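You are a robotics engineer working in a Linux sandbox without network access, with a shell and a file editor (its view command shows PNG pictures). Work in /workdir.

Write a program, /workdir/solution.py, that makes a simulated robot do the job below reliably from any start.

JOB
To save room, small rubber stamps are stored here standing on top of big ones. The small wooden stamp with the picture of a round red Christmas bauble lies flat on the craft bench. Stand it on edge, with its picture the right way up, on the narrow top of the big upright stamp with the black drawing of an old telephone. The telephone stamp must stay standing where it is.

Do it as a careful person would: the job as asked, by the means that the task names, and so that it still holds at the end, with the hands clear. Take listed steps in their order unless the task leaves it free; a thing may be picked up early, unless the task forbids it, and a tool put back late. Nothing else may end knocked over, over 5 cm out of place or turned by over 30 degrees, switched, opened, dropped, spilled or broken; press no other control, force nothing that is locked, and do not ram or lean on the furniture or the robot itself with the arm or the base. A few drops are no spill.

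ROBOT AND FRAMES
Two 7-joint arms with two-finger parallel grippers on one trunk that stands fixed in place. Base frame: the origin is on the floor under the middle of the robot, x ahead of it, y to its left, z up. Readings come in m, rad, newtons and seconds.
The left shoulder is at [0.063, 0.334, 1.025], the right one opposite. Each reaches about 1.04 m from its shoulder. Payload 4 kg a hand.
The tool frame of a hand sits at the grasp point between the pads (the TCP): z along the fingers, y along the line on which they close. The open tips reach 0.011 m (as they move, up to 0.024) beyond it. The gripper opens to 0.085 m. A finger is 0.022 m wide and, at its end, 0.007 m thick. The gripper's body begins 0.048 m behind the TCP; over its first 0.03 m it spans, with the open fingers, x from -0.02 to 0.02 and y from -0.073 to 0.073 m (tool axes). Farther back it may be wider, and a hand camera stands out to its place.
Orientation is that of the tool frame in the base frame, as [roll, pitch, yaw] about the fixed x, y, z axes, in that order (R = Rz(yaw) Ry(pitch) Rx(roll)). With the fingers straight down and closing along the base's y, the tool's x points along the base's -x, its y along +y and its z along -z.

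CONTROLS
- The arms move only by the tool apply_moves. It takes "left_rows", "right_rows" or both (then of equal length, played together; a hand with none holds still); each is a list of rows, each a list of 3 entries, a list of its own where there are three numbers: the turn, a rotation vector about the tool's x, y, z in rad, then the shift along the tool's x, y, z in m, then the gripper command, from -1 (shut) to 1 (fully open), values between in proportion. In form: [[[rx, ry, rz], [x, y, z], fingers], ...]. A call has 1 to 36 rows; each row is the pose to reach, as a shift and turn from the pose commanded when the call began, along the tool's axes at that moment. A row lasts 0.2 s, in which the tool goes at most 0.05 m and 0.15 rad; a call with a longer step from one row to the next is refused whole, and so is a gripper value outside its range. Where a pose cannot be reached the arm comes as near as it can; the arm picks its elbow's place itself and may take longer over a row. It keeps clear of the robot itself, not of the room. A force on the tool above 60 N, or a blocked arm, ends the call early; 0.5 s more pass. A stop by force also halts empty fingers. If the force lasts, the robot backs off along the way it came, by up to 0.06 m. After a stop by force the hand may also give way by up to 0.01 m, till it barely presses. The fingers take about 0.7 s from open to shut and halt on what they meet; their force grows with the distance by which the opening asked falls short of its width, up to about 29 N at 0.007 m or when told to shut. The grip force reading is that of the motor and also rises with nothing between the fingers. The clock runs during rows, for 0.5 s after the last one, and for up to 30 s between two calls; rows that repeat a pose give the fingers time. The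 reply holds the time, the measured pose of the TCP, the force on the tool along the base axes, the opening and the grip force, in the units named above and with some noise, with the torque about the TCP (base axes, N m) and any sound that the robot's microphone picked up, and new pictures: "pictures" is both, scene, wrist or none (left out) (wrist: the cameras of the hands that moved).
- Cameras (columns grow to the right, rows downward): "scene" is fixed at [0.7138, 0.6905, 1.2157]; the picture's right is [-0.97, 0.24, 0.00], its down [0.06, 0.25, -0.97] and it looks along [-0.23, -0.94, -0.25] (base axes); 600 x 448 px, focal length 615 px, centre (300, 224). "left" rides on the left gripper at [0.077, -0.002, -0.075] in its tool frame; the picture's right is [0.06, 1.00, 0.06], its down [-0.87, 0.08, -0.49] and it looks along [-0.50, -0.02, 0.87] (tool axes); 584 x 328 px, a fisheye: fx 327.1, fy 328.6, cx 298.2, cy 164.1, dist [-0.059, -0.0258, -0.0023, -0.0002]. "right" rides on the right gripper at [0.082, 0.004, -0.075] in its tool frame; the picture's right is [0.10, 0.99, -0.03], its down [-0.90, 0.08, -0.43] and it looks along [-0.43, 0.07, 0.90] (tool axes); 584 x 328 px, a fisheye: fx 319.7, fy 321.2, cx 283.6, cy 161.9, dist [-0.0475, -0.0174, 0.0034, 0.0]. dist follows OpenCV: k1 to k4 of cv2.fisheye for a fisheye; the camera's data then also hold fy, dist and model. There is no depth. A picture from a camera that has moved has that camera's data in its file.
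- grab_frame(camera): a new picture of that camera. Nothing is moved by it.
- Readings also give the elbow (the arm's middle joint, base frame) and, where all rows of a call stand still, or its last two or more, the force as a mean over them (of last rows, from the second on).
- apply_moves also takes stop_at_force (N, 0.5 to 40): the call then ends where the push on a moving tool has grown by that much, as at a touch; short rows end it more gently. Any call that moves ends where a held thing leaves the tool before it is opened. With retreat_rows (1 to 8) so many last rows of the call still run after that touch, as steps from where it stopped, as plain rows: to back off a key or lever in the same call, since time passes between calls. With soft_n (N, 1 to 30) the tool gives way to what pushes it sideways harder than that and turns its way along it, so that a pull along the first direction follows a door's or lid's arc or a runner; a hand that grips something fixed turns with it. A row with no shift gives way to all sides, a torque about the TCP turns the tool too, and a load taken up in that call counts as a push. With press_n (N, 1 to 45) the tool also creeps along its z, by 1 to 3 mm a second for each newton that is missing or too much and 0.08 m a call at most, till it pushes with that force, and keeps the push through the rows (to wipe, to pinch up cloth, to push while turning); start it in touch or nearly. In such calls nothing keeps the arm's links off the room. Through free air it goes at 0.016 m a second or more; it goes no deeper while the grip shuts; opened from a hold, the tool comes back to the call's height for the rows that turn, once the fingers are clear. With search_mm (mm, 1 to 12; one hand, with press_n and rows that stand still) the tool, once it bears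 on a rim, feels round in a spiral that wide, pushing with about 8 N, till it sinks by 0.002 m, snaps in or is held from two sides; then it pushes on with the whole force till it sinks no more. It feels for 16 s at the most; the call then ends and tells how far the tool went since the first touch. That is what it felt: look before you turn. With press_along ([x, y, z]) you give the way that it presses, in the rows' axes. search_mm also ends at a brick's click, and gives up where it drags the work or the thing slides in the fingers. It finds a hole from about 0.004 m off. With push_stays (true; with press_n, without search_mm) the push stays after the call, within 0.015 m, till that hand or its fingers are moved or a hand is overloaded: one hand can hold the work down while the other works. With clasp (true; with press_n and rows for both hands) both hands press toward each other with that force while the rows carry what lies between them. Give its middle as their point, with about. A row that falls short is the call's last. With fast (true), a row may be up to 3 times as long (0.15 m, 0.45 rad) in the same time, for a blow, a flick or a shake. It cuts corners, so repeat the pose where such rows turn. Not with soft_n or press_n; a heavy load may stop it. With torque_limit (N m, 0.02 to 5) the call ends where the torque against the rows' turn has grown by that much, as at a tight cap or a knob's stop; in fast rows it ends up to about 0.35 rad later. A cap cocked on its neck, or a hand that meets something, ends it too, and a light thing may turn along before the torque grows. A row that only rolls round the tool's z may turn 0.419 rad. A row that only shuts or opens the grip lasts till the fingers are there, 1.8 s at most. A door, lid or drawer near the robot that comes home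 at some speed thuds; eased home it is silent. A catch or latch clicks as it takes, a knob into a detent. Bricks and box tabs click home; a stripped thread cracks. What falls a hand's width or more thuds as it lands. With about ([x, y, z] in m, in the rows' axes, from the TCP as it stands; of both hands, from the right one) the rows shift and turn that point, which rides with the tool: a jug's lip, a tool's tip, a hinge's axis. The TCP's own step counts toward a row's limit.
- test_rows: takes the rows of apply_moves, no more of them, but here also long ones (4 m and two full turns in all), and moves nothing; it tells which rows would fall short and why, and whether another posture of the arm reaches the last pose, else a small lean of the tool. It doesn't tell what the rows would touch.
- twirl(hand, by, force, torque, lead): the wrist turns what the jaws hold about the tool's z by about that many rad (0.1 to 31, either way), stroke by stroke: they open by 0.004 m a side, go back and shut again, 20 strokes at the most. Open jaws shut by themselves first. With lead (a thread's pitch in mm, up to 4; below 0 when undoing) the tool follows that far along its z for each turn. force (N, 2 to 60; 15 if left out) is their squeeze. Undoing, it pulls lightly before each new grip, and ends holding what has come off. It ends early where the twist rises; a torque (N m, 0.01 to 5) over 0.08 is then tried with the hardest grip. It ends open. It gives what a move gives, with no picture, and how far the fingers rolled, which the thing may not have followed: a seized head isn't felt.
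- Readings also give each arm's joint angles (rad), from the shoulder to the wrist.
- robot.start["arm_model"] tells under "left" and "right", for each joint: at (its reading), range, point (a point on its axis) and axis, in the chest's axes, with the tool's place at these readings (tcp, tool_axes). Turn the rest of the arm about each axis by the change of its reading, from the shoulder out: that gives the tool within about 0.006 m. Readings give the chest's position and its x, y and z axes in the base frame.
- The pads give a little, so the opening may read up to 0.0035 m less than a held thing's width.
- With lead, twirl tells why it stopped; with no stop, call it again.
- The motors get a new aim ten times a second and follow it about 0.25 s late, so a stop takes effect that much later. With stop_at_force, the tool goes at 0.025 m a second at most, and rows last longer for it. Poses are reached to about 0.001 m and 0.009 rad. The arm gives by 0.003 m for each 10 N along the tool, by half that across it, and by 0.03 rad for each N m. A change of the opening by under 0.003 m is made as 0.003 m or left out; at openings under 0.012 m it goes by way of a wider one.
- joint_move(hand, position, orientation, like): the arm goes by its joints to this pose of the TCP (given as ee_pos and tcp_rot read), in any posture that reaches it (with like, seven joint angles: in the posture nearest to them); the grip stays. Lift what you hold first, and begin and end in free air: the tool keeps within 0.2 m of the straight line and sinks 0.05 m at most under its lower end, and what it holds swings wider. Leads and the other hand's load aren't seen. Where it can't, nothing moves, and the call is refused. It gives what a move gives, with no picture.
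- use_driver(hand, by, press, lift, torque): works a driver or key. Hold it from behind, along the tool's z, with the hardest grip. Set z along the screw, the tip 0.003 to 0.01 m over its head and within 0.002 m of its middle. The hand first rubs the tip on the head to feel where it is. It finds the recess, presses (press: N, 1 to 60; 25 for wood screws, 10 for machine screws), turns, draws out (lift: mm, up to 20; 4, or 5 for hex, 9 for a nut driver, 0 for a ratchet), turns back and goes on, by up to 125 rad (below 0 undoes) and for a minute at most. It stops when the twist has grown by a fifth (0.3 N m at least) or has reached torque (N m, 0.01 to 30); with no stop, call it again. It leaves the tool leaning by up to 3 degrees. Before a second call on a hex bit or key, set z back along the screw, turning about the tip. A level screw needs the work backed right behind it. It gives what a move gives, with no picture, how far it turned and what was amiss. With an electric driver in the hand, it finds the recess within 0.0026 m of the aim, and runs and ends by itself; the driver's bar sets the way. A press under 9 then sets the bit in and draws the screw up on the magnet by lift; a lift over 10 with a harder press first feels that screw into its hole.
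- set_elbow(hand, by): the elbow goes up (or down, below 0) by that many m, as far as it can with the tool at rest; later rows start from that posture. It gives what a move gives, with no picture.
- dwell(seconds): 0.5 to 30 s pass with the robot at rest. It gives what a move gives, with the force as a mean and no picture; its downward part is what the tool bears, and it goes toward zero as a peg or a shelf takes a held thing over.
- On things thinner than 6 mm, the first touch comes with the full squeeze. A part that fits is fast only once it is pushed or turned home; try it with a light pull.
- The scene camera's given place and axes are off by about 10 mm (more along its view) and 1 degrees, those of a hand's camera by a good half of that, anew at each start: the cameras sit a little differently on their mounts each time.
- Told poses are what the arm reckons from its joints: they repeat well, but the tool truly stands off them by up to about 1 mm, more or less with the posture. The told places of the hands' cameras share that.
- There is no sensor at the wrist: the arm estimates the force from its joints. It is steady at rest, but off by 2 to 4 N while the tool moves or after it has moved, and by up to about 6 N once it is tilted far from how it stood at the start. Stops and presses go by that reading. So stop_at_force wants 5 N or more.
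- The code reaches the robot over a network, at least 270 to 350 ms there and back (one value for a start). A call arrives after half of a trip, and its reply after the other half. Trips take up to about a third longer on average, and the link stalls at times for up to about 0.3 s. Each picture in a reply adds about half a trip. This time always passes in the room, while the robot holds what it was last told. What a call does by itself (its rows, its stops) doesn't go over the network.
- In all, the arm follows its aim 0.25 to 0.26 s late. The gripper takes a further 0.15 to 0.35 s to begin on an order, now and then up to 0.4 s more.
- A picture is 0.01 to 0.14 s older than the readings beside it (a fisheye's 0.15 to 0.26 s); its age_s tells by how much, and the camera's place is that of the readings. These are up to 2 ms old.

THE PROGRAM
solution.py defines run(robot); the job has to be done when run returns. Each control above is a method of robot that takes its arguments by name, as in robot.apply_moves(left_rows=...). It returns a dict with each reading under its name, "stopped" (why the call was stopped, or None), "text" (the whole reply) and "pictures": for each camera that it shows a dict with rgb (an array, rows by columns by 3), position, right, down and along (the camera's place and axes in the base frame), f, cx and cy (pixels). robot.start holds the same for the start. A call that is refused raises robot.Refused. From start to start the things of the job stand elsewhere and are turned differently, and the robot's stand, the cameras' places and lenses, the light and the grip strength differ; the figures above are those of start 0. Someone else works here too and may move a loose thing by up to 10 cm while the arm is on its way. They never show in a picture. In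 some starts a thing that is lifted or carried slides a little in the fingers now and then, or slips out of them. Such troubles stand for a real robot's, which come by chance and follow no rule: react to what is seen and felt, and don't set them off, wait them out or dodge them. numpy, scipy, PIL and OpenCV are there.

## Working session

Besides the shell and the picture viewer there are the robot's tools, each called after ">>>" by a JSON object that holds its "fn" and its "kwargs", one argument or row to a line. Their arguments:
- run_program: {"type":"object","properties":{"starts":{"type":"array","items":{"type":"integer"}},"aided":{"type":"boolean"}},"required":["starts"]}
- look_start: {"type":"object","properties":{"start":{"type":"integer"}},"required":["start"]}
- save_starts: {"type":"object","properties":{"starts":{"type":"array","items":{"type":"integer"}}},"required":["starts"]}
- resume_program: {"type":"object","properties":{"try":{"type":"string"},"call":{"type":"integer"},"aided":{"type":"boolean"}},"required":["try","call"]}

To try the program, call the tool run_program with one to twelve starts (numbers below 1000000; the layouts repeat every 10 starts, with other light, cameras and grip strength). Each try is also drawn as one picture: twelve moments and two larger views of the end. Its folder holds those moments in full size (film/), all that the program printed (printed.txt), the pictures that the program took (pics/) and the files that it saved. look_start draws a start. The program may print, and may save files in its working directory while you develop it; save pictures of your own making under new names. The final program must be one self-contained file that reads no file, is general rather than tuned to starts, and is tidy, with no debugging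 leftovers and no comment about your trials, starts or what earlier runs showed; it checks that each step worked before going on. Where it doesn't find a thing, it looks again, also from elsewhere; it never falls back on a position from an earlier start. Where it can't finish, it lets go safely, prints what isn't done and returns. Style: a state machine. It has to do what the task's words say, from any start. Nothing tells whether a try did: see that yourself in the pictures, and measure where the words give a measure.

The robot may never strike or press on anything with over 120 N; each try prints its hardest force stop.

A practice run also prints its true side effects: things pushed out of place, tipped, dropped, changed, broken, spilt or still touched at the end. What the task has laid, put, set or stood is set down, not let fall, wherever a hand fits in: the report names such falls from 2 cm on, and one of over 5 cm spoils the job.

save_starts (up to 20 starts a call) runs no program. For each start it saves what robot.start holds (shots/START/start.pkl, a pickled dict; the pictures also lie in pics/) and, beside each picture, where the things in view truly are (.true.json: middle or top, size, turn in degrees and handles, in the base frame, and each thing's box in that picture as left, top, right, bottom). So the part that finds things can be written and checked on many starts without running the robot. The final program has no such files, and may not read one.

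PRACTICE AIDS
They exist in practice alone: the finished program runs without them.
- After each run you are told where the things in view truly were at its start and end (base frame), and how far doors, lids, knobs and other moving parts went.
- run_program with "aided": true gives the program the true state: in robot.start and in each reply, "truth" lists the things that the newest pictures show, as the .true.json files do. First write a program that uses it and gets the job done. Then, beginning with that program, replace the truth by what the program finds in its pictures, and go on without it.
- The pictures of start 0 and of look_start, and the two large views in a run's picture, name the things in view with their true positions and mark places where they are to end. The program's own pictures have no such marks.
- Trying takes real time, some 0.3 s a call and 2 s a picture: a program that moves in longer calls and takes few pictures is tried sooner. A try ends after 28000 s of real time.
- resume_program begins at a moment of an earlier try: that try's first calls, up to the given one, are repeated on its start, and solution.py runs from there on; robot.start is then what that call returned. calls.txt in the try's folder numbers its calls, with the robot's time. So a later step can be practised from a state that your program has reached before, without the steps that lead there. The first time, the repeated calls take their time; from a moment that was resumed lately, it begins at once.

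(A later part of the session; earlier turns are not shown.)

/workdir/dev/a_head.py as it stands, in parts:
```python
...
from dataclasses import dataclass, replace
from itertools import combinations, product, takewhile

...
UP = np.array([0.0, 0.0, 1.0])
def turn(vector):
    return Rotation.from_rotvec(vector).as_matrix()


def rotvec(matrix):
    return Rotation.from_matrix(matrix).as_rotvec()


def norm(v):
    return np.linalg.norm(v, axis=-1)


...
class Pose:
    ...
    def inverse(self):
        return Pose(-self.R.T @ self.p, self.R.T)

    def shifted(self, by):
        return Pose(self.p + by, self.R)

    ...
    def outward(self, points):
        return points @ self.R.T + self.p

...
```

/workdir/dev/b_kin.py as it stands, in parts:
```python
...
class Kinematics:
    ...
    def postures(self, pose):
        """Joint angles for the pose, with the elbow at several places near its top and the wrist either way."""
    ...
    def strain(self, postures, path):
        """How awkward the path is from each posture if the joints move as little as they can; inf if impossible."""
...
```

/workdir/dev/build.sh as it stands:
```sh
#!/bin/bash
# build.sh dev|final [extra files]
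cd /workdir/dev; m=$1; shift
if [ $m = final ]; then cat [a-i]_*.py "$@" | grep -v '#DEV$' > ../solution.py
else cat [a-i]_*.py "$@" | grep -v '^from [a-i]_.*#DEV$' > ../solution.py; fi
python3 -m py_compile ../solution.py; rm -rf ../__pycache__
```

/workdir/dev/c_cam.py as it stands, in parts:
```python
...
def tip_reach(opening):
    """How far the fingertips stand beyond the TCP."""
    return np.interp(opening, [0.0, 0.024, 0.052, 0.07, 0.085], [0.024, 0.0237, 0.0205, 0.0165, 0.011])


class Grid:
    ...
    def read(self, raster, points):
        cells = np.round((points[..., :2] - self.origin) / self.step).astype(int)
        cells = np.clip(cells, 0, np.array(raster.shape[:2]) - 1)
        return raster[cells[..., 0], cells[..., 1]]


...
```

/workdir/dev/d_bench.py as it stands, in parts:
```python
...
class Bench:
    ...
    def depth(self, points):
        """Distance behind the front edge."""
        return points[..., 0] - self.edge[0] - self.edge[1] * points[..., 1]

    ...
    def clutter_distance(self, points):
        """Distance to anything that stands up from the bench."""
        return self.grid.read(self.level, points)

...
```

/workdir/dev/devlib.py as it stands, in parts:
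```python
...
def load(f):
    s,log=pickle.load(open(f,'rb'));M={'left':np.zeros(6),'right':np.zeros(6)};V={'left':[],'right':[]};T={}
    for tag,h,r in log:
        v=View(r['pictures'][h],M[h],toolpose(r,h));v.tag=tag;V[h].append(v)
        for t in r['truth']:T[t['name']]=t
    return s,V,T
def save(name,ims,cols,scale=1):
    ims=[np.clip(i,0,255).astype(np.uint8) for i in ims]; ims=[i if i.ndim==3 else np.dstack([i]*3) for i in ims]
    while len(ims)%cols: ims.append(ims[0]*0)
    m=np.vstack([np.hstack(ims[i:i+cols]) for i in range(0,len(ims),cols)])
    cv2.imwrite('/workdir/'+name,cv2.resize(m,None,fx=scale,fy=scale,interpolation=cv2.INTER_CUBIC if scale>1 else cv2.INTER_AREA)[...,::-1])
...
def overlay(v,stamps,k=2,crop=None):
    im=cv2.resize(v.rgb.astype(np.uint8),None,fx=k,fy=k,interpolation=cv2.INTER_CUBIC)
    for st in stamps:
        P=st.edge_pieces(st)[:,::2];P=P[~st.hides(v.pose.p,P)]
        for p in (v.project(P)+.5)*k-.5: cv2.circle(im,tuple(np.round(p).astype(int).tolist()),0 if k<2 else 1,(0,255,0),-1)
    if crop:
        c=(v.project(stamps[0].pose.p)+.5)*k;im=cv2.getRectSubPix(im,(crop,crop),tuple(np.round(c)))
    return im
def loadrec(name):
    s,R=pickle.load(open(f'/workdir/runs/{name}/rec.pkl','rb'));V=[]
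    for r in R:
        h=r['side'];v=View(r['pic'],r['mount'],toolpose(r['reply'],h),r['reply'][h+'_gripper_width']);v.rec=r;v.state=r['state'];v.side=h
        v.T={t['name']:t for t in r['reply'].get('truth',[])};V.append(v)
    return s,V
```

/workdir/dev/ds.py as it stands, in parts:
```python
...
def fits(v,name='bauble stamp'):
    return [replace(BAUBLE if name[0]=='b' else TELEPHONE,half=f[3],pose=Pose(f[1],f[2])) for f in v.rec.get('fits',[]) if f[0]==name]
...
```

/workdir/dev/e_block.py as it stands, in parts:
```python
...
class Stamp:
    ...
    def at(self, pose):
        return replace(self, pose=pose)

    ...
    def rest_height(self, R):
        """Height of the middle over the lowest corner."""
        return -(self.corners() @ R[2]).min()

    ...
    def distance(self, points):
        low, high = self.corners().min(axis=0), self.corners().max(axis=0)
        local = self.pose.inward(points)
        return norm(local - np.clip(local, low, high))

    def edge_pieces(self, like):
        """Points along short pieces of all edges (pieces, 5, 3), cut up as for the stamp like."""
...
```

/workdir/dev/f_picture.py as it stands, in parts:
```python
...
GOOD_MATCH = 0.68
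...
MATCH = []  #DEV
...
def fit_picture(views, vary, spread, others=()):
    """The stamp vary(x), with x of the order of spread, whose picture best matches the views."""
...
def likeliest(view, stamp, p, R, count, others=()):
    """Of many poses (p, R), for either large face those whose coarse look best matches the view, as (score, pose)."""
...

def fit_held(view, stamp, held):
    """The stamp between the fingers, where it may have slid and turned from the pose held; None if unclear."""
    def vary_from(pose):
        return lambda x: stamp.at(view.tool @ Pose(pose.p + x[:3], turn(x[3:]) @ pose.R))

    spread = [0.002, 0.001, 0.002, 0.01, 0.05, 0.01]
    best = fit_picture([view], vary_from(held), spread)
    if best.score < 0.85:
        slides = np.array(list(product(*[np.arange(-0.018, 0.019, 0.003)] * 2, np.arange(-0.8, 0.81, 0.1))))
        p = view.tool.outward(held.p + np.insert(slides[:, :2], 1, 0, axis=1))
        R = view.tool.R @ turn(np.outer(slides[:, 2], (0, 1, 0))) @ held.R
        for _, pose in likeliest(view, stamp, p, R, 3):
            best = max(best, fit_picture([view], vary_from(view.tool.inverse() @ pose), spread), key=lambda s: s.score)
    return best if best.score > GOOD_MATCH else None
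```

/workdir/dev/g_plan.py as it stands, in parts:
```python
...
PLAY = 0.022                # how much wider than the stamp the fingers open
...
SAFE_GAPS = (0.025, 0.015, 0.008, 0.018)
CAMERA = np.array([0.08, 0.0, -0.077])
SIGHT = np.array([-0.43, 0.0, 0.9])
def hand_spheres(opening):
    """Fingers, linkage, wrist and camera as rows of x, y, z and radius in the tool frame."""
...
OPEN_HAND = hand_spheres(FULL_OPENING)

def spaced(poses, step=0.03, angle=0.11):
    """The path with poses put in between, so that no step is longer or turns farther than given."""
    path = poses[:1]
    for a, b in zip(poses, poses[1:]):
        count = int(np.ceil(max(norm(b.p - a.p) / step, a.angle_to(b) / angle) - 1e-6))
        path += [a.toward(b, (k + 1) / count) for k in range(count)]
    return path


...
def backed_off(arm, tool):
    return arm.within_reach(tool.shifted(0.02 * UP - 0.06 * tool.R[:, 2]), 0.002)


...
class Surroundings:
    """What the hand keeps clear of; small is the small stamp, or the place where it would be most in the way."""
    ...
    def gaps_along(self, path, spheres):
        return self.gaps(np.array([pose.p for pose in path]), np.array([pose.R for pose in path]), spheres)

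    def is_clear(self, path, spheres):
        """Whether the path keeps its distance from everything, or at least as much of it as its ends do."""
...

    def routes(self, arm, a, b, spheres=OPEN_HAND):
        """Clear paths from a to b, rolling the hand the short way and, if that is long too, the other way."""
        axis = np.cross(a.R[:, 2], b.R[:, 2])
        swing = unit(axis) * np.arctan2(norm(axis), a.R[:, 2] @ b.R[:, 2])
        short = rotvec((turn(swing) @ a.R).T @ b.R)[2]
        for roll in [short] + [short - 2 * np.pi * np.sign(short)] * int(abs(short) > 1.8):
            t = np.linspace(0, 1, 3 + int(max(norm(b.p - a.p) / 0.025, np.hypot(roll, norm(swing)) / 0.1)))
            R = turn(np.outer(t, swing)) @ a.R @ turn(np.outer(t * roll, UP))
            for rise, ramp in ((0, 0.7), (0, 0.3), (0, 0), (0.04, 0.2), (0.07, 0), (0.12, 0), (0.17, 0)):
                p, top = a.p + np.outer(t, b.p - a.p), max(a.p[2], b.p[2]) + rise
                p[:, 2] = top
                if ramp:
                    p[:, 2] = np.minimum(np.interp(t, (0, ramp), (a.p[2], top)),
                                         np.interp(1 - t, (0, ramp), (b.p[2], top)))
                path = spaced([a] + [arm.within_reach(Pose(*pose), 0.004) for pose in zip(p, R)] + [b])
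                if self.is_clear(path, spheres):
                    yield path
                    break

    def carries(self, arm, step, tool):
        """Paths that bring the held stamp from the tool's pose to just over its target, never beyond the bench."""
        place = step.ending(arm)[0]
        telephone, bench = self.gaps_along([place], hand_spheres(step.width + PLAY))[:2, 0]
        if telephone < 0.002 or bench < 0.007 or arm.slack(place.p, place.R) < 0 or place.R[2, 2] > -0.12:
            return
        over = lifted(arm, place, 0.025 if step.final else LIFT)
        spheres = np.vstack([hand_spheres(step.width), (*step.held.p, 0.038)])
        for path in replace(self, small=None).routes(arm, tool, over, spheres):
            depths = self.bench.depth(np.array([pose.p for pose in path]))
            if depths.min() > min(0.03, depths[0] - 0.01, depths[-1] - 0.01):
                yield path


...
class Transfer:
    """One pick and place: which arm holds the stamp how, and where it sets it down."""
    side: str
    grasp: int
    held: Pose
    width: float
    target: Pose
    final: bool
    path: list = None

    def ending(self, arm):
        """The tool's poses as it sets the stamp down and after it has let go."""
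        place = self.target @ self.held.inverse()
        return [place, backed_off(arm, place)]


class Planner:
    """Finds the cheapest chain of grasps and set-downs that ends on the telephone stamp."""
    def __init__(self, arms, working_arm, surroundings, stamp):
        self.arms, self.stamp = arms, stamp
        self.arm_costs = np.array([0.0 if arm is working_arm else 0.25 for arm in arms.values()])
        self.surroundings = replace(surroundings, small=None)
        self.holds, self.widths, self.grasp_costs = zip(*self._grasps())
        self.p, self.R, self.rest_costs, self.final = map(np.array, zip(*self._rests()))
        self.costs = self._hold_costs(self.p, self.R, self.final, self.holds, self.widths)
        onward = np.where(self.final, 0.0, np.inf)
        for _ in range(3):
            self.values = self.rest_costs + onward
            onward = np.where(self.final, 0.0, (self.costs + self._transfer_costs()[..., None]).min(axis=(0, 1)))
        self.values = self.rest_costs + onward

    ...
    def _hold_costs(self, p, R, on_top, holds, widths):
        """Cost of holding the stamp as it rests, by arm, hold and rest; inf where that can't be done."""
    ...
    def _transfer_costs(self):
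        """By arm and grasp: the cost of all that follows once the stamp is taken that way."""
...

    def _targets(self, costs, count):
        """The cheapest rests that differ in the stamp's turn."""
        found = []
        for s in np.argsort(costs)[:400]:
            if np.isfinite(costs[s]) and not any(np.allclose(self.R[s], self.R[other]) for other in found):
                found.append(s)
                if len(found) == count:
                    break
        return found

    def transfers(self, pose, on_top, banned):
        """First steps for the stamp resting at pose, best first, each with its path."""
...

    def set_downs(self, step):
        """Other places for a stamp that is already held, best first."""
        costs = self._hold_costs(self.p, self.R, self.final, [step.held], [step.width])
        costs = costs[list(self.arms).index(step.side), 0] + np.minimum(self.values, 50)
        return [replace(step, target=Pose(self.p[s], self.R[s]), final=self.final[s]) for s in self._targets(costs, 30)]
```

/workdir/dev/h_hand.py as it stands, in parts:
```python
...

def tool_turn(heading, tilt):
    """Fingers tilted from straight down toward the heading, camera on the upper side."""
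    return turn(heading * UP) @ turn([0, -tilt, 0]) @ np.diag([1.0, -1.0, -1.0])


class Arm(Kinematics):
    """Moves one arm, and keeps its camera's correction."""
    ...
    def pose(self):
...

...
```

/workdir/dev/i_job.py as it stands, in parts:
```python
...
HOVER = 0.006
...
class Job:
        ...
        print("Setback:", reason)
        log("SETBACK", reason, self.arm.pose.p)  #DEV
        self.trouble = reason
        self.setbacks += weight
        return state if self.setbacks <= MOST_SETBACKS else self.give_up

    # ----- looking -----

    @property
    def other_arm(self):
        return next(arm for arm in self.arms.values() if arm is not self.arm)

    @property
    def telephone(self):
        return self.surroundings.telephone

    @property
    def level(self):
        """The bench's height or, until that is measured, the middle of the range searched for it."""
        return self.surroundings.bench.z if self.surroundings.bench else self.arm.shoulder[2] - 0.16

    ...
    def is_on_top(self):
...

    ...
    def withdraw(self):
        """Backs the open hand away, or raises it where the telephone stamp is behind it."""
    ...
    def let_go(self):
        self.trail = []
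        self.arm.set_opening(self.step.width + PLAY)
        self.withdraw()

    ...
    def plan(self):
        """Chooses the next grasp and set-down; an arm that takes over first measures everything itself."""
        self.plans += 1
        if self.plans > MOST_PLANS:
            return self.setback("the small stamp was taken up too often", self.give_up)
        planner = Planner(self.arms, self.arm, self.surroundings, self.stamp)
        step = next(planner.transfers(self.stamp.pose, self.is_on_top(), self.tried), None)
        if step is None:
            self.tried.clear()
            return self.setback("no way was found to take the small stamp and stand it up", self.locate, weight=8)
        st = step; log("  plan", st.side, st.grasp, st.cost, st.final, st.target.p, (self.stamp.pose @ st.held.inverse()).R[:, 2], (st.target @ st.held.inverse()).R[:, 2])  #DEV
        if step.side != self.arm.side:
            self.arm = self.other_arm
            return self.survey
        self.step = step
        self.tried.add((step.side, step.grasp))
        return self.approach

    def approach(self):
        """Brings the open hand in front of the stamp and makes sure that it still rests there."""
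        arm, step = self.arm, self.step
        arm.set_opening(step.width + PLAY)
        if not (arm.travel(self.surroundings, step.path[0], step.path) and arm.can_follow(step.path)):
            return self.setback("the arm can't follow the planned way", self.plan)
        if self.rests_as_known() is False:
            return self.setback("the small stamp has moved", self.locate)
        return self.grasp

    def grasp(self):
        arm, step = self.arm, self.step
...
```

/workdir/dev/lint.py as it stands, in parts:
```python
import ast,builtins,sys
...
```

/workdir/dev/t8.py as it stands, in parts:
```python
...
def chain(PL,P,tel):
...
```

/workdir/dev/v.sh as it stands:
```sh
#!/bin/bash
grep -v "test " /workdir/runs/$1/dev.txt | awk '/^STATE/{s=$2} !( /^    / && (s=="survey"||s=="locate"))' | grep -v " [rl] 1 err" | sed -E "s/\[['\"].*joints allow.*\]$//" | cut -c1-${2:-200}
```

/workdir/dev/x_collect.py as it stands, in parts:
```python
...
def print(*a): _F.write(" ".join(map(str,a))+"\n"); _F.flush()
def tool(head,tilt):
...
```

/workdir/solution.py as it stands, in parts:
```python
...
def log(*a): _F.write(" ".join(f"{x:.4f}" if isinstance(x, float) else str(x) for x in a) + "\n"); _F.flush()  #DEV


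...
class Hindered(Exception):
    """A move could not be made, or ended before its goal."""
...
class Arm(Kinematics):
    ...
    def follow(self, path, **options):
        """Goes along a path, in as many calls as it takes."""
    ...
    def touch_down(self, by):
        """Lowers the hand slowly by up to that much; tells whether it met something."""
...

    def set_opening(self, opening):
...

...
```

```bash
cd /workdir/dev; mkdir -p bak1; cp [a-i]_*.py bak1/; python3 - <<'E'
def sub(f,a,b):
    s=open(f).read(); assert s.count(a)==1,(f,a,s.count(a)); open(f,'w').write(s.replace(a,b))
tt='''def tool_turn(heading, tilt):
    """Fingers tilted from straight down toward the heading, camera on the upper side."""
    return turn(heading * UP) @ turn([0, -tilt, 0]) @ np.diag([1.0, -1.0, -1.0])


'''
sub('h_hand.py',tt,'')
sub('g_plan.py','def spaced(',tt.replace('camera on the upper side','camera on the upper side; below 0, all the other way')+'def spaced(')
sub('g_plan.py','''    def set_downs(self, step):''','''    def drags(self, pose, banned):
        """Ways to slide a stamp that can't be grasped to where it can, under the shut fingertips; best first."""
        bench, telephone = self.surroundings.bench, self.surroundings.telephone
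        if np.abs(pose.R[2]).max() < 0.99:
            return
        outline, shifts = self.stamp.at(pose).edge_pieces(self.stamp)[:, ::4].reshape(-1, 3), [np.zeros(3)]
        for angle, length in product(np.radians(np.arange(0, 360, 10)), (0.03, 0.06, 0.09, 0.13)):
            way = np.outer(np.linspace(0, length, 9), turn(angle * UP)[:, 0])
            gaps = np.array([telephone.distance(outline + way[:, None]).min(axis=1),
                             bench.clutter_distance(pose.p + way), bench.depth(pose.p + way)])
            if np.all(gaps.min(axis=1) > np.minimum(gaps[:, 0] - 0.001, (0.012, 0.04, 0.06))):
                shifts.append(way[-1])
        places = pose.p + shifts, np.tile(pose.R, (len(shifts), 1, 1)), np.zeros(len(shifts), bool)
        top, presses = pose.p + self.stamp.rest_height(-pose.R) * UP, []
        for heading, tilt in np.radians(list(product(range(0, 360, 10), (-65, -50, -35, -15, 15, 35, 50, 65)))):
            R = tool_turn(heading, tilt)
            presses.append(Pose(top - R @ (-0.011 * np.sign(tilt), 0, tip_reach(0)), R).inverse() @ pose)
        costs = self._hold_costs(*places, presses, np.zeros(len(presses)))
        onward = (self._hold_costs(*places, self.holds, self.widths) + self._transfer_costs()[..., None]).min(axis=(0, 1))
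        totals = costs[..., :1] + costs + np.minimum(onward, 10 + 20 * places[0][:, 0]) + 3 * norm(np.array(shifts))
        totals[..., 0] = np.inf
        for a, g, s in zip(*np.unravel_index(np.argsort(totals, axis=None)[:300], totals.shape)):
            side, arm = list(self.arms.items())[a]
            step = Transfer(side, -1 - g, presses[g], 0.0, pose.shifted(shifts[s]), False)
            press = pose @ step.held.inverse()
            step.path = spaced([backed_off(arm, press), press] + step.ending(arm))
            if (np.isfinite(totals[a, g, s]) and (side, step.grasp) not in banned
                    and self.surroundings.is_clear(step.path[2:-2], hand_spheres(0.0))
                    and arm.strain(arm.postures(step.path[0]), step.path).min() < 0.3):
                step.cost = totals[a, g, s]  #DEV
                yield step

    def set_downs(self, step):''')
sub('g_plan.py','self.surroundings.is_clear(step.path[2:-2], hand_spheres(0.0))','self.surroundings.gaps_along(step.path, hand_spheres(0.0))[0].min() > 0.006')
E
cat > t34.py <<'E'
from t8 import *
W=pickle.load(open('worlds.pkl','rb'));N=pickle.load(open('near.pkl','rb'));tot=[0,0,0]
for w,(arms,B,tel,b) in enumerate(W):
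    if w%2!=int(sys.argv[1]): continue
    for h in arms: arms[h].side=h
    PL=Planner(arms,arms['right'],Surroundings(B,tel),b);o=[]
    for ww,P,c in N:
        if ww!=w: continue
        tot[0]+=1
        if c: continue
        t=time.time();st=next(PL.drags(P,set()),None);tot[1]+=1;tot[2]+=st is None
        o.append(f'{st.cost:.0f}' if st else '-')
    print(w,tel.pose.p[:2].round(2),round(np.degrees(rotvec(tel.pose.R)[2])),' '.join(o),flush=True)
print(tot,time.time()-t)
E
export OMP_NUM_THREADS=1; python3 t34.py 0 > a.txt 2>&1 & python3 t34.py 1 > b.txt 2>&1; wait; cat a.txt b.txt; grep -n "161.3\|167.3" ../runs/015_start35/calls.txt | cut -c1-150
```

```text
0 [0.72 0.13] 31 2 5 3 2 3 2 2
2 [0.74 0.11] -180 6 2 6 6 2 3 6 3 2 5 4 3
4 [0.73 0.21] 167 5 4 3 4 3 5 5 6 10
6 [0.64 0.08] -50 3 4 3 2 4 2 4 5 2
8 [0.72 0.05] 81 3 3 6 5 3 3 5 8
[200, 45, 0] 0.2212212085723877
1 [0.69 0.12] -26 3 4
3 [0.71 0.16] -45 6 5 4 5 2 2 3 7 3 5
5 [0.77 0.15] -8 5 7 5 5 5 7
7 [0.79 0.16] 79 5 6 -
9 [0.8  0.02] 34 7 3 30 3 3 30
[200, 27, 1] 0.167433500289917
74:74 161.3 s apply_moves
77:77 167.3 s apply_moves
```

```bash
cd /workdir/dev; python3 - <<'E'
def sub(f,a,b):
    s=open(f).read(); assert s.count(a)==1,(f,a,s.count(a)); open(f,'w').write(s.replace(a,b))
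sub('a_head.py','import combinations,','import chain, combinations,')
sub('g_plan.py','''    """One pick and place: which arm holds the stamp how, and where it sets it down."""''','''    """Which arm holds the stamp how, and where it takes it; with a width of 0 it drags the stamp there."""''')
sub('i_job.py','''        step = next(planner.transfers(self.stamp.pose, self.is_on_top(), self.tried), None)
''','''        step = next(chain(planner.transfers(self.stamp.pose, self.is_on_top(), self.tried),
                          planner.drags(self.stamp.pose, self.tried)), None)
''')
sub('g_plan.py','''        if np.abs(pose.R[2]).max() < 0.99:
''','''        if np.abs(pose.R[2]).max() < 0.99 or pose.p[2] > bench.z + self.stamp.rest_height(pose.R) + 0.008:
''')
sub('i_job.py','''        """Brings the open hand in front of the stamp and makes sure that it still rests there."""
        arm, step = self.arm, self.step
        arm.set_opening(step.width + PLAY)
''','''        """Brings the hand in front of the stamp and makes sure that it still rests there."""
        arm, step = self.arm, self.step
        arm.set_opening(step.free_opening)
''')
sub('i_job.py','''        return self.grasp

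''','''        return self.grasp if step.width else self.drag

    def drag(self):
        """Slides the stamp over the bench under the shut fingertips."""
        arm, step = self.arm, self.step
        over = self.stamp.pose.shifted(HOVER * UP) @ step.held.inverse()
        arm.follow(spaced([arm.pose, over], 0.005), stop_at_force=10)
        if not arm.touch_down(2.5 * HOVER):
            raise Hindered("the fingertips did not meet the small stamp")
        way = spaced([arm.pose, arm.pose.shifted((step.target.p - self.stamp.pose.p) * (1, 1, 0))], 0.005)
        arm.follow(way, press_n=8, press_along=(-UP @ arm.pose.R).tolist())
        self.withdraw()
        self.stamp = self.surroundings.small = self.stamp.at(step.target)
        return self.locate

''')
sub('i_job.py','self.arm.set_opening(self.step.width + PLAY)','self.arm.set_opening(self.step.free_opening)')
sub('g_plan.py','''    def ending(self, arm):''','''    @property
    def free_opening(self):
        return self.width + PLAY if self.width else 0.0

    def ending(self, arm):''')
sub('g_plan.py','''            for rise, ramp in ((0, 0.7), (0, 0.3), (0, 0), (0.04, 0.2), (0.07, 0), (0.12, 0), (0.17, 0)):
                p, top = a.p + np.outer(t, b.p - a.p), max(a.p[2], b.p[2]) + rise
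                p[:, 2] = top
                if ramp:
                    p[:, 2] = np.minimum(np.interp(t, (0, ramp), (a.p[2], top)),
                                         np.interp(1 - t, (0, ramp), (b.p[2], top)))
''','''            for rise, *ramp in climbs:
                p, top = a.p + np.outer(t, b.p - a.p), max(a.p[2], b.p[2]) + rise
                p[:, 2] = np.minimum(np.interp(t, ramp, (a.p[2], top)), np.interp(1 - t, ramp, (b.p[2], top)))
''')
sub('g_plan.py','def routes(self, arm, a, b, spheres=OPEN_HAND):','def routes(self, arm, a, b, spheres=OPEN_HAND, climbs=CLIMBS):')
sub('g_plan.py','''CAMERA = np''','''# How far a path rises over its higher end, and between which shares of its length it climbs.
CLIMBS = ((0, 0, 0.7), (0, 0, 0.3), (0, -1, 0), (0.04, 0, 0.2), (0.07, -1, 0), (0.12, -1, 0), (0.17, -1, 0))
CAMERA = np''')
E
./build.sh dev; python3 lint.py ../solution.py
```

```text
undefined set() unused {'__matmul__', '_'}
self attrs never set set()
long [1158]
```

>>> {"fn": "resume_program", "kwargs": {
  "try": "015_start35",
  "call": 77,
  "aided": true
}}

```text
start 35: the program ran to its end; ended at 345 s after 74 calls; force stops 0; side effects: none; picture: runs/016_start35/film.png
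truly, at the start (base frame, m): bauble stamp middle [0.825, -0.123, 0.868], turned -77.0 degrees; telephone stamp middle [0.774, 0.151, 0.899], turned -8.0 degrees
truly, at the end (base frame, m): bauble stamp middle [0.774, 0.149, 0.97], turned 172.0 degrees; telephone stamp middle [0.775, 0.152, 0.899], turned -7.0 degrees; ink pad middle [0.892, -0.028, 0.864], turned -128.0 degrees; greeting stamp middle [0.931, 0.147, 0.868], turned -115.0 degrees; blank card middle [0.955, -0.208, 0.857], turned -89.0 degrees; ink pad lid middle [1.049, -0.054, 0.863], turned -93.0 degrees; snowflake stamp middle [1.053, 0.078, 0.868], turned -72.0 degrees; leaf stamp middle [0.912, 0.27, 0.868], turned -50.0 degrees; star stamp middle [1.037, 0.161, 0.868], turned -134.0 degrees; small card middle [0.95, -0.342, 0.857], turned -127.0 degrees; daisy stamp middle [1.035, 0.28, 0.868], turned -77.0 degrees; let it snow stamp middle [1.158, 0.057, 0.872], turned -88.0 degrees; ink pad lid middle [1.159, -0.093, 0.869], turned -92.0 degrees
Done: the bauble stamp stands upright on the telephone stamp.
```

```bash
cd /workdir/dev; ./v.sh 016_start35 230 | head -34;  ./v.sh 016_start35 190 | grep -v "^    " | tail -14; python3 - <<'E'
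from ds import *
s,V=loadrec('016_start35'); i=[i for i,v in enumerate(V) if v.state=='approach'][0]
save('o.png',[V[k].rgb for k in (i,i+1,i+2,len(V)-1)],2)
E
```

```text
STATE survey right cpu 0.7
bench 0.8574 0.3702
tel [(0.49, [0.772, 0.149]), (0.48, [0.772, 0.149]), (0.08, [1.019, -0.038]), (0.08, [0.772, 0.149]), (0.08, [0.772, 0.148])]
bench 0.8575 0.3294
   [5] tel [0.7736 0.1518 0.8969] yaw -7.3 tilt 0.0 w 126.4 score 0.50 | ERR [-1.4 -0.2 -2.1] true -7.0 0 1.0000 [ 2.6853 -6.8076  2.3923 -1.0334  5.3761 -0.8573]
STATE locate right cpu 8.5
  glimpse [5] bau [0.8172 0.0991 0.8691] yaw -4.0 tilt 90.0 w 52.0 score 0.88 | ERR [-0.8  0.1  1.1] true -4.0 90
  located [7] bau [0.8182 0.0986 0.8663] yaw -3.9 tilt 90.0 w 52.3 score 0.88 | ERR [ 0.2 -0.4 -1.7] true -4.0 90
STATE plan right cpu 12.2
  plan right -64 3.3572 False [0.7056 0.0336 0.8638] [ 0.31    0.8517 -0.4226] [ 0.31    0.8517 -0.4226]
STATE approach right cpu 14.3
    222.6000 r 3 err [0. 0. 0.] 0.0000 F [1.2, 0.8, -0.3] w 0.0000  
    224.7000 r 5 err [-0.3 -0.5  0.6] 0.0000 F [1.6, 0.8, -2.3] w 0.0000  
    joint_move 230.2000 [ 0.02  0.94 -0.41  0.77 -0.76  0.95  1.35] [ 0.01  0.95 -0.44  0.75 -0.73  0.95  1.34] 0.0419 None
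    233.4000 r 12 err [ 1.1  0.4 -0. ] 0.0030 F [1.3, 0.6, 1.4] w 0.0000  
  resting 0.8200 [8] bau [0.8178 0.0989 0.8664] yaw -3.7 tilt 90.0 w 52.3 score 0.88 | ERR [-0.2 -0.1 -1.6] true -4.0 90
STATE drag right cpu 14.6
    239.0000 r 14 err [ 0.1 -0.8  0. ] 0.0070 F [0.0, -0.3, 1.1] w 0.0000  
    245.2000 r 30 err [-0.5  1.2  9.4] 0.0140 F [0.1, -0.5, 1.9] w 0.0000 stopped in row 27 (right hand): the force on the tool changed by as much as was asked; the commanded pose now lies on the row's line, as far along as the to
    251.4000 r 26 err [ 2.1 -0.1  0.1] 0.0040 F [3.5, 2.9, 8.3] w 0.0000  
    253.5000 r 6 err [-1.4 -0.4 -4.8] 0.0120 F [1.6, 1.1, -1.0] w 0.0000  
STATE locate right cpu 14.7
  glimpse [10] bau [0.7013 0.0245 0.8673] yaw -12.1 tilt 90.0 w 52.3 score 0.88 | ERR [-0.7  0.5 -0.7] true -12.0 90
  located [12] bau [0.7022 0.0249 0.8658] yaw -12.1 tilt 90.0 w 52.3 score 0.88 | ERR [ 0.2  0.9 -2.2] true -12.0 90
STATE plan right cpu 20.1
  plan right 11 1.9503 True [0.7733 0.1493 0.9679] [ 0.0719  0.3344 -0.9397] [ 0.1198  0.932  -0.342 ]
STATE approach right cpu 21.8
    277.1000 r 3 err [0.1 0.  0.1] 0.0000 F [-0.8, 0.0, -0.1] w 0.0745  
    279.3000 r 6 err [0.5 0.  0.5] 0.0010 F [0.0, 1.4, -1.7] w 0.0745  
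    joint_move 293.8000 [ 0.21  0.73 -0.44  0.65  0.03  1.57  0.85] [ 0.22  0.74 -0.44  0.65  0.03  1.56  0.85] 0.0747 None
    296.8000 r 10 err [-0.7 -0.8  1.1] 0.0040 F [-1.0, -0.4, -0.3] w 0.0745  
  resting 0.9100 [13] bau [0.7015 0.0232 0.8667] yaw -12.2 tilt 90.0 w 52.3 score 0.88 | ERR [-0.5 -0.8 -1.3] true -12.0 90
STATE grasp right cpu 22.2
    302.6000 r 16 err [-0.1  0.4 -0.6] 0.0060 F [0.5, -0.2, 0.8] w 0.0745  
STATE carry right cpu 22.7
STATE aim right cpu 22.8
  held [ 2.2 -0.3  1. ] [0.  7.4 0.3] [16] bau [0.7735 0.1472 0.9911] yaw 172.3 tilt 7.3 w 52.1 score 0.87 | ERR [-1.5  0.2 -2.9] true 172.0 1
  tel now [-0.2  0.1  1.6] [16] tel [0.7735 0.1519 0.8985] yaw -7.6 tilt 0.0 w 126.4 score 0.44 | ERR [-1.5 -0.1 -0.5] true -7.0 0
  held [-1.4  0.2 -0.5] [-0.  -4.7 -0.1] [17] bau [0.7723 0.1465 0.9765] yaw 172.3 tilt 4.9 w 52.1 score 0.87 | ERR [-1.7 -0.5 -1.5] true 172.0 8
  held [-0.4  0.  -0.2] [-0.1 -0.2 -0.1] [18] bau [0.7728 0.1473 0.9759] yaw 172.6 tilt 0.2 w 52.1 score 0.88 | ERR [-1.2  0.3 -1.1] true 172.0 3
STATE lower right cpu 24.8
  held [ 0.2 -0.   0.2] [ 0.1 -0.9 -0. ] [19] bau [0.7729 0.1473 0.9696] yaw 172.4 tilt 1.2 w 52.1 score 0.88 | ERR [-1.1  0.3 -0.4] true 172.0 3
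  touched True off [0.0001 0.0003 0.0002]
STATE release right cpu 25.0
STATE check right cpu 25.0
  resting 0.9000 [20] bau [0.7726 0.1488 0.9698] yaw 171.7 tilt 0.0 w 52.1 score 0.88 | ERR [-1.4 -0.2 -0.2] true 172.0 0
STATE finish right cpu 25.3
  resting 0.9400 [21] bau [0.7727 0.1481 0.9697] yaw 171.4 tilt 0.0 w 52.1 score 0.88 | ERR [-1.3 -0.9 -0.3] true 172.0 0
```

View /workdir/o.png

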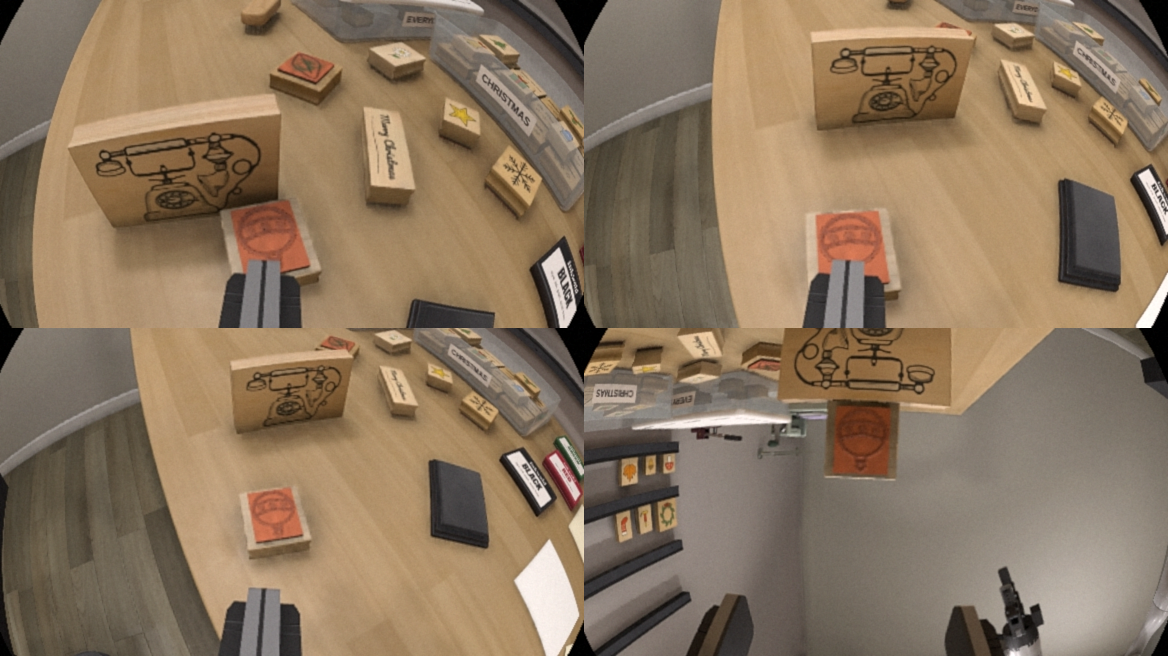

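```bash
cd /workdir/dev; cat > t35.py <<'E'
from ds import *
from g_plan import *
sp=[0.002, 0.001, 0.002, 0.01, 0.05, 0.01];ims=[]
for n,i0,i1 in (('016_start35',15,20),('014_start20',60,65)):
    s,V=loadrec(n); st=fits(V[i0-1])[-1]; held=V[i0-1].tool.inverse()@st.pose
    for i in range(i0,i1):
        v=V[i]; vf=lambda held: lambda x: st.at(v.tool@Pose(held.p+x[:3],turn(x[3:])@held.R)); o=[]
        ang=lambda f:np.degrees(rotvec((v.tool.inverse()@f.pose).R@held.R.T))[1]
        for a in (0,-.12,.12):
            h=Pose(held.p,turn([0,a,0])@held.R)
            for k in range(3):
                f=fit_picture([v],vf(h),sp); h=v.tool.inverse()@f.pose; o.append(f'{ang(f):.1f}'+(f'({MATCH[0]:.3f},{MATCH[1]:.2f},{f.score:.2f})' if k!=1 else ''))
            o.append('|')
        print(n,i,f'logged {ang(fits(v)[-1]):.1f} |',' '.join(o))
        if i<i0+2: ims.append(overlay(v,[fits(v)[-1]],1))
save('o.png',ims,2)
E
python3 t35.py
```

```text
016_start35 15 logged 2.6 | 2.4(0.999,0.50,0.88) 3.3 3.5(0.999,0.52,0.88) | 0.5(0.999,0.45,0.88) 2.7 3.3(0.999,0.52,0.88) | 10.2(0.820,0.07,0.49) 14.3 14.7(0.807,0.01,0.42) |
016_start35 16 logged 10.0 | 2.3(0.998,0.36,0.78) 3.2 3.6(0.998,0.40,0.82) | 0.7(0.998,0.30,0.73) 2.6 3.4(0.998,0.39,0.82) | 3.7(0.998,0.32,0.75) 3.7 3.6(0.998,0.39,0.82) |
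016_start35 17 logged 5.4 | 2.4(0.995,0.44,0.87) 3.2 3.1(0.995,0.47,0.87) | 0.0(0.995,0.38,0.81) 2.4 2.9(0.995,0.46,0.88) | 10.2(0.773,-0.02,0.40) 10.1 13.7(0.775,0.10,0.51) |
016_start35 18 logged 5.2 | 3.0(0.998,0.45,0.88) 4.0 4.3(0.998,0.48,0.88) | 1.4(0.998,0.40,0.83) 3.6 4.2(0.998,0.48,0.88) | 7.8(0.984,0.57,0.86) 6.1 5.2(0.998,0.49,0.88) |
016_start35 19 logged 4.3 | 2.8(0.998,0.44,0.86) 3.6 3.9(0.998,0.47,0.88) | 0.8(0.998,0.38,0.80) 3.0 3.7(0.998,0.47,0.88) | 43.9(0.601,-0.07,0.32) 44.3 46.4(0.710,-0.12,0.27) |
014_start20 60 logged -2.8 | -2.8(0.999,0.74,0.88) -3.5 -3.6(0.999,0.75,0.88) | -4.1(0.999,0.76,0.88) -3.8 -3.7(0.999,0.75,0.88) | -1.5(0.999,0.70,0.88) -3.1 -3.5(0.999,0.75,0.88) |
014_start20 61 logged 1.4 | 2.2(0.998,0.55,0.88) 2.7 2.8(0.998,0.54,0.88) | 0.3(0.998,0.59,0.88) 2.3 2.7(0.998,0.54,0.88) | 3.4(0.998,0.53,0.88) 3.0 2.9(0.998,0.54,0.88) |
014_start20 62 logged 3.9 | 3.6(0.997,0.54,0.88) 4.5 4.6(0.998,0.52,0.88) | 2.1(0.997,0.56,0.88) 4.0 4.6(0.998,0.52,0.88) | 5.0(0.998,0.51,0.88) 4.8 4.8(0.998,0.52,0.88) |
014_start20 63 logged 4.0 | 3.2(0.998,0.57,0.88) 3.8 4.0(0.998,0.56,0.88) | 1.7(0.998,0.59,0.88) 3.5 3.9(0.998,0.56,0.88) | 4.3(0.998,0.55,0.88) 4.1 4.0(0.998,0.56,0.88) |
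014_start20 64 logged 3.8 | 2.9(0.998,0.58,0.88) 3.6 3.8(0.999,0.57,0.88) | 1.6(0.998,0.60,0.88) 3.3 3.7(0.999,0.57,0.88) | 4.2(0.999,0.56,0.88) 3.9 3.9(0.999,0.57,0.88) |
```

View /workdir/o.png

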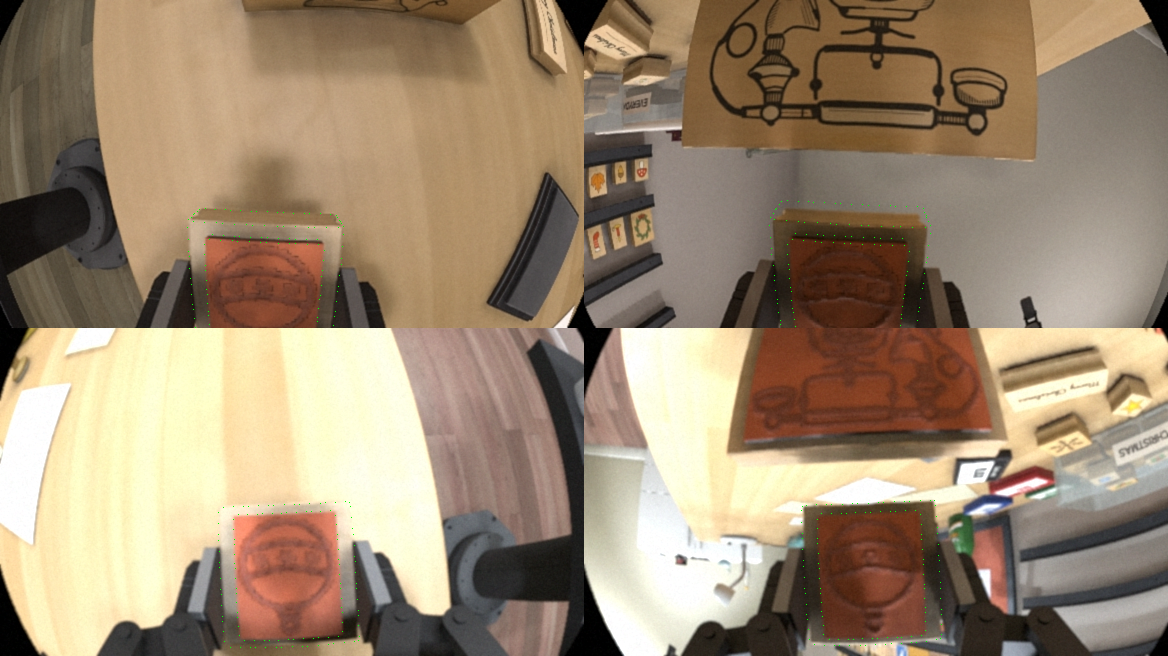

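```bash
cd /workdir/dev; python3 - <<'E'
def sub(f,a,b):
    s=open(f).read(); assert s.count(a)==1,(f,a,s.count(a)); open(f,'w').write(s.replace(a,b))
s=open('f_picture.py').read(); i=s.index('def fit_held')
open('f_picture.py','w').write(s[:i]+'''def fit_held(view, stamp, held):
    """The stamp between the fingers, where it may have slid and turned from the pose held; None if unclear."""
    def fit_from(pose):
        start = view.tool.inverse() @ pose
        return fit_picture([view], lambda x: stamp.at(view.tool @ Pose(start.p + x[:3], turn(x[3:]) @ start.R)),
                           [0.002, 0.001, 0.002, 0.01, 0.05, 0.01])

    best = fit_from(view.tool @ held)
    if best.score < 0.85:
        slides = np.array(list(product(*[np.arange(-0.018, 0.019, 0.003)] * 2, np.arange(-0.8, 0.81, 0.1))))
        p = view.tool.outward(held.p + np.insert(slides[:, :2], 1, 0, axis=1))
        R = view.tool.R @ turn(np.outer(slides[:, 2], (0, 1, 0))) @ held.R
        for _, pose in likeliest(view, stamp, p, R, 3):
            best = max(best, fit_from(fit_from(pose).pose), key=lambda one: one.score)
    return best if best.score > GOOD_MATCH else None
''')
sub('g_plan.py','''        """Paths that bring the held stamp from the tool's pose to just over its target, never beyond the bench."""''','''        """Paths that bring the held stamp to just over its target: over the bench, and low as far as may be."""''')
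sub('g_plan.py','''        for path in replace(self, small=None).routes(arm, tool, over, spheres):''','''        line = np.linspace((tool @ step.held).p, step.target.p, 50)
        line[:, 2] = self.telephone.pose.p[2]
        apart = np.mean(self.telephone.distance(line) > 0.07)
        climbs = ((0, apart - 0.1, apart), (0, apart - 0.25, apart - 0.1)) * int(step.final) + CLIMBS
        for path in replace(self, small=None).routes(arm, tool, over, spheres, climbs):''')
sub('g_plan.py','''        onward = (self._hold_costs(*places, self.holds, self.widths) + self._transfer_costs()[..., None]).min(axis=(0, 1))
''','''        onward = self._onward_costs(self._hold_costs(*places, self.holds, self.widths))
''')
sub('g_plan.py','''(self.costs + self._transfer_costs()[..., None]).min(axis=(0, 1)))''','''self._onward_costs(self.costs))''')
sub('g_plan.py','''    def _targets(self''','''    def _onward_costs(self, hold_costs):
        """By rest: the cost of taking the stamp up in the best way, and of all that follows."""
        return (hold_costs + self._transfer_costs()[..., None]).min(axis=(0, 1))

    def _targets(self''')
E
cat > t36.py <<'E'
from t8 import *
W=pickle.load(open('worlds.pkl','rb'))
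for w,(arms,B,tel,b) in enumerate(W):
    for h in arms: arms[h].side=h
    PL=Planner(arms,arms['right'],Surroundings(B,tel),b);P=b.pose;o=[]
    for k in range(4):
        st=next(PL.transfers(P,False,set()));o.append(f'{st.side[0]}{st.grasp}({st.cost:.2f})');P=st.target
        if st.final:break
    c=np.array([(q@st.held).p for q in st.path[4:-4]]);h=c[:,2]-B.z;c[:,2]=tel.pose.p[2]
    print(w,*o,' '.join(f'{d*1e3:.0f}:{z*1e3:.0f}' for d,z in zip(tel.distance(c),h)))
E
python3 t36.py
```

```text
0 l184(3.28) l48(1.75) 186:34 186:54 179:58 172:62 166:66 159:69 152:73 146:77 139:81 132:84 126:88 119:92 113:96 107:100 101:103 95:107 89:111 83:115 77:119 70:123 64:126 58:130 52:134 46:137 40:137 34:137 28:138 21:138 15:138 9:138 3:139 0:139 0:139
1 r184(4.15) r50(1.03) 153:34 153:54 145:54 138:54 130:54 122:54 115:53 107:53 100:53 92:53 85:61 81:80 77:98 74:117 70:136 63:136 55:136 48:137 41:137 33:137 26:137 19:138 12:138 5:138 0:139 0:139
2 r29(3.87) r47(1.61) 277:34 277:54 260:54 242:54 225:54 208:54 190:54 173:54 156:55 138:55 121:56 104:56 95:75 87:93 78:114 70:134 53:135 36:136 19:137 2:138 0:139
3 r150(3.57) r50(1.03) 139:34 139:54 133:54 126:54 119:54 113:54 106:54 99:55 93:55 86:68 79:96 73:125 66:137 59:138 53:138 46:138 40:138 34:138 28:138 22:138 18:138 15:139 13:139 10:139 7:139 4:139 1:139 0:139 0:139 0:139 0:139
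4 r149(2.75) r48(1.20) 216:34 216:54 208:55 200:55 192:55 185:55 177:55 169:55 161:55 154:56 146:56 138:56 131:56 123:56 116:57 109:57 101:57 94:57 87:80 80:105 72:131 65:136 58:137 50:137 43:137 36:137 29:138 21:138 14:138 7:138 0:139 0:139 0:139
5 r30(5.54) r47(1.72) 383:34 383:54 370:55 357:55 345:55 332:55 319:55 306:55 294:55 281:56 268:56 255:56 243:56 230:57 217:57 205:57 192:57 179:58 167:58 154:58 141:59 129:59 116:59 103:67 91:92 78:117 66:137 53:137 41:138 28:138 16:138 3:139 0:139
6 r149(3.82) r49(1.03) 144:34 144:54 137:55 129:55 122:55 114:55 107:55 99:55 92:55 84:68 81:83 77:98 73:113 70:128 62:136 55:136 48:136 41:136 34:137 28:137 22:137 18:137 15:137 12:138 9:138 6:138 3:138 0:139 0:139 0:139 0:139
7 r30(4.82) l49(1.63) 149:34 149:54 140:54 131:54 122:54 113:54 104:54 95:55 86:64 82:80 77:97 73:113 68:130 59:134 50:134 41:135 32:135 24:135 15:135 6:136 2:136 0:136 0:137 0:137 0:137 0:137 0:138 0:138
8 r148(2.30) r49(1.13) 135:34 135:54 128:54 120:54 112:54 104:54 96:55 88:55 84:71 80:87 76:103 72:119 64:135 56:135 49:135 41:136 33:136 25:136 17:136 9:137 3:137 1:137 0:138 0:138 0:138 0:138 0:139 0:139 0:139
9 r149(3.34) l50(1.76) 168:34 168:54 160:54 151:54 142:54 133:54 124:54 115:54 106:54 98:54 89:71 85:87 80:104 76:120 71:137 63:137 54:137 46:137 38:138 31:138 25:138 21:138 17:138 12:138 8:138 4:139 0:139 0:139 0:139
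```

```bash
cd /workdir/dev; cat > x_drag.py <<'E'


# practice harness: drags the stamp once before every grasp
_Planner = Planner
TURN = [0]
class Planner(_Planner):
    def transfers(self, pose, on_top, banned):
        if TURN[0] or next(self.drags(pose, banned), None) is None:
            yield from super().transfers(pose, on_top, banned)
_Job = Job
class Job(_Job):
    def drag(self):
        TURN[0] = 1; log("DRAG from", self.stamp.pose.p, "to", self.step.target.p, "up", self.stamp.pose.R[2].round(1), "y", self.stamp.pose.R[:, 1].round(1))
        return super().drag()
    def grasp(self):
        TURN[0] = 0
        return super().grasp()
E
./build.sh dev x_drag.py; python3 lint.py ../solution.py
```

```text
undefined set() unused {'__matmul__', '_'}
self attrs never set set()
long [1762]
```

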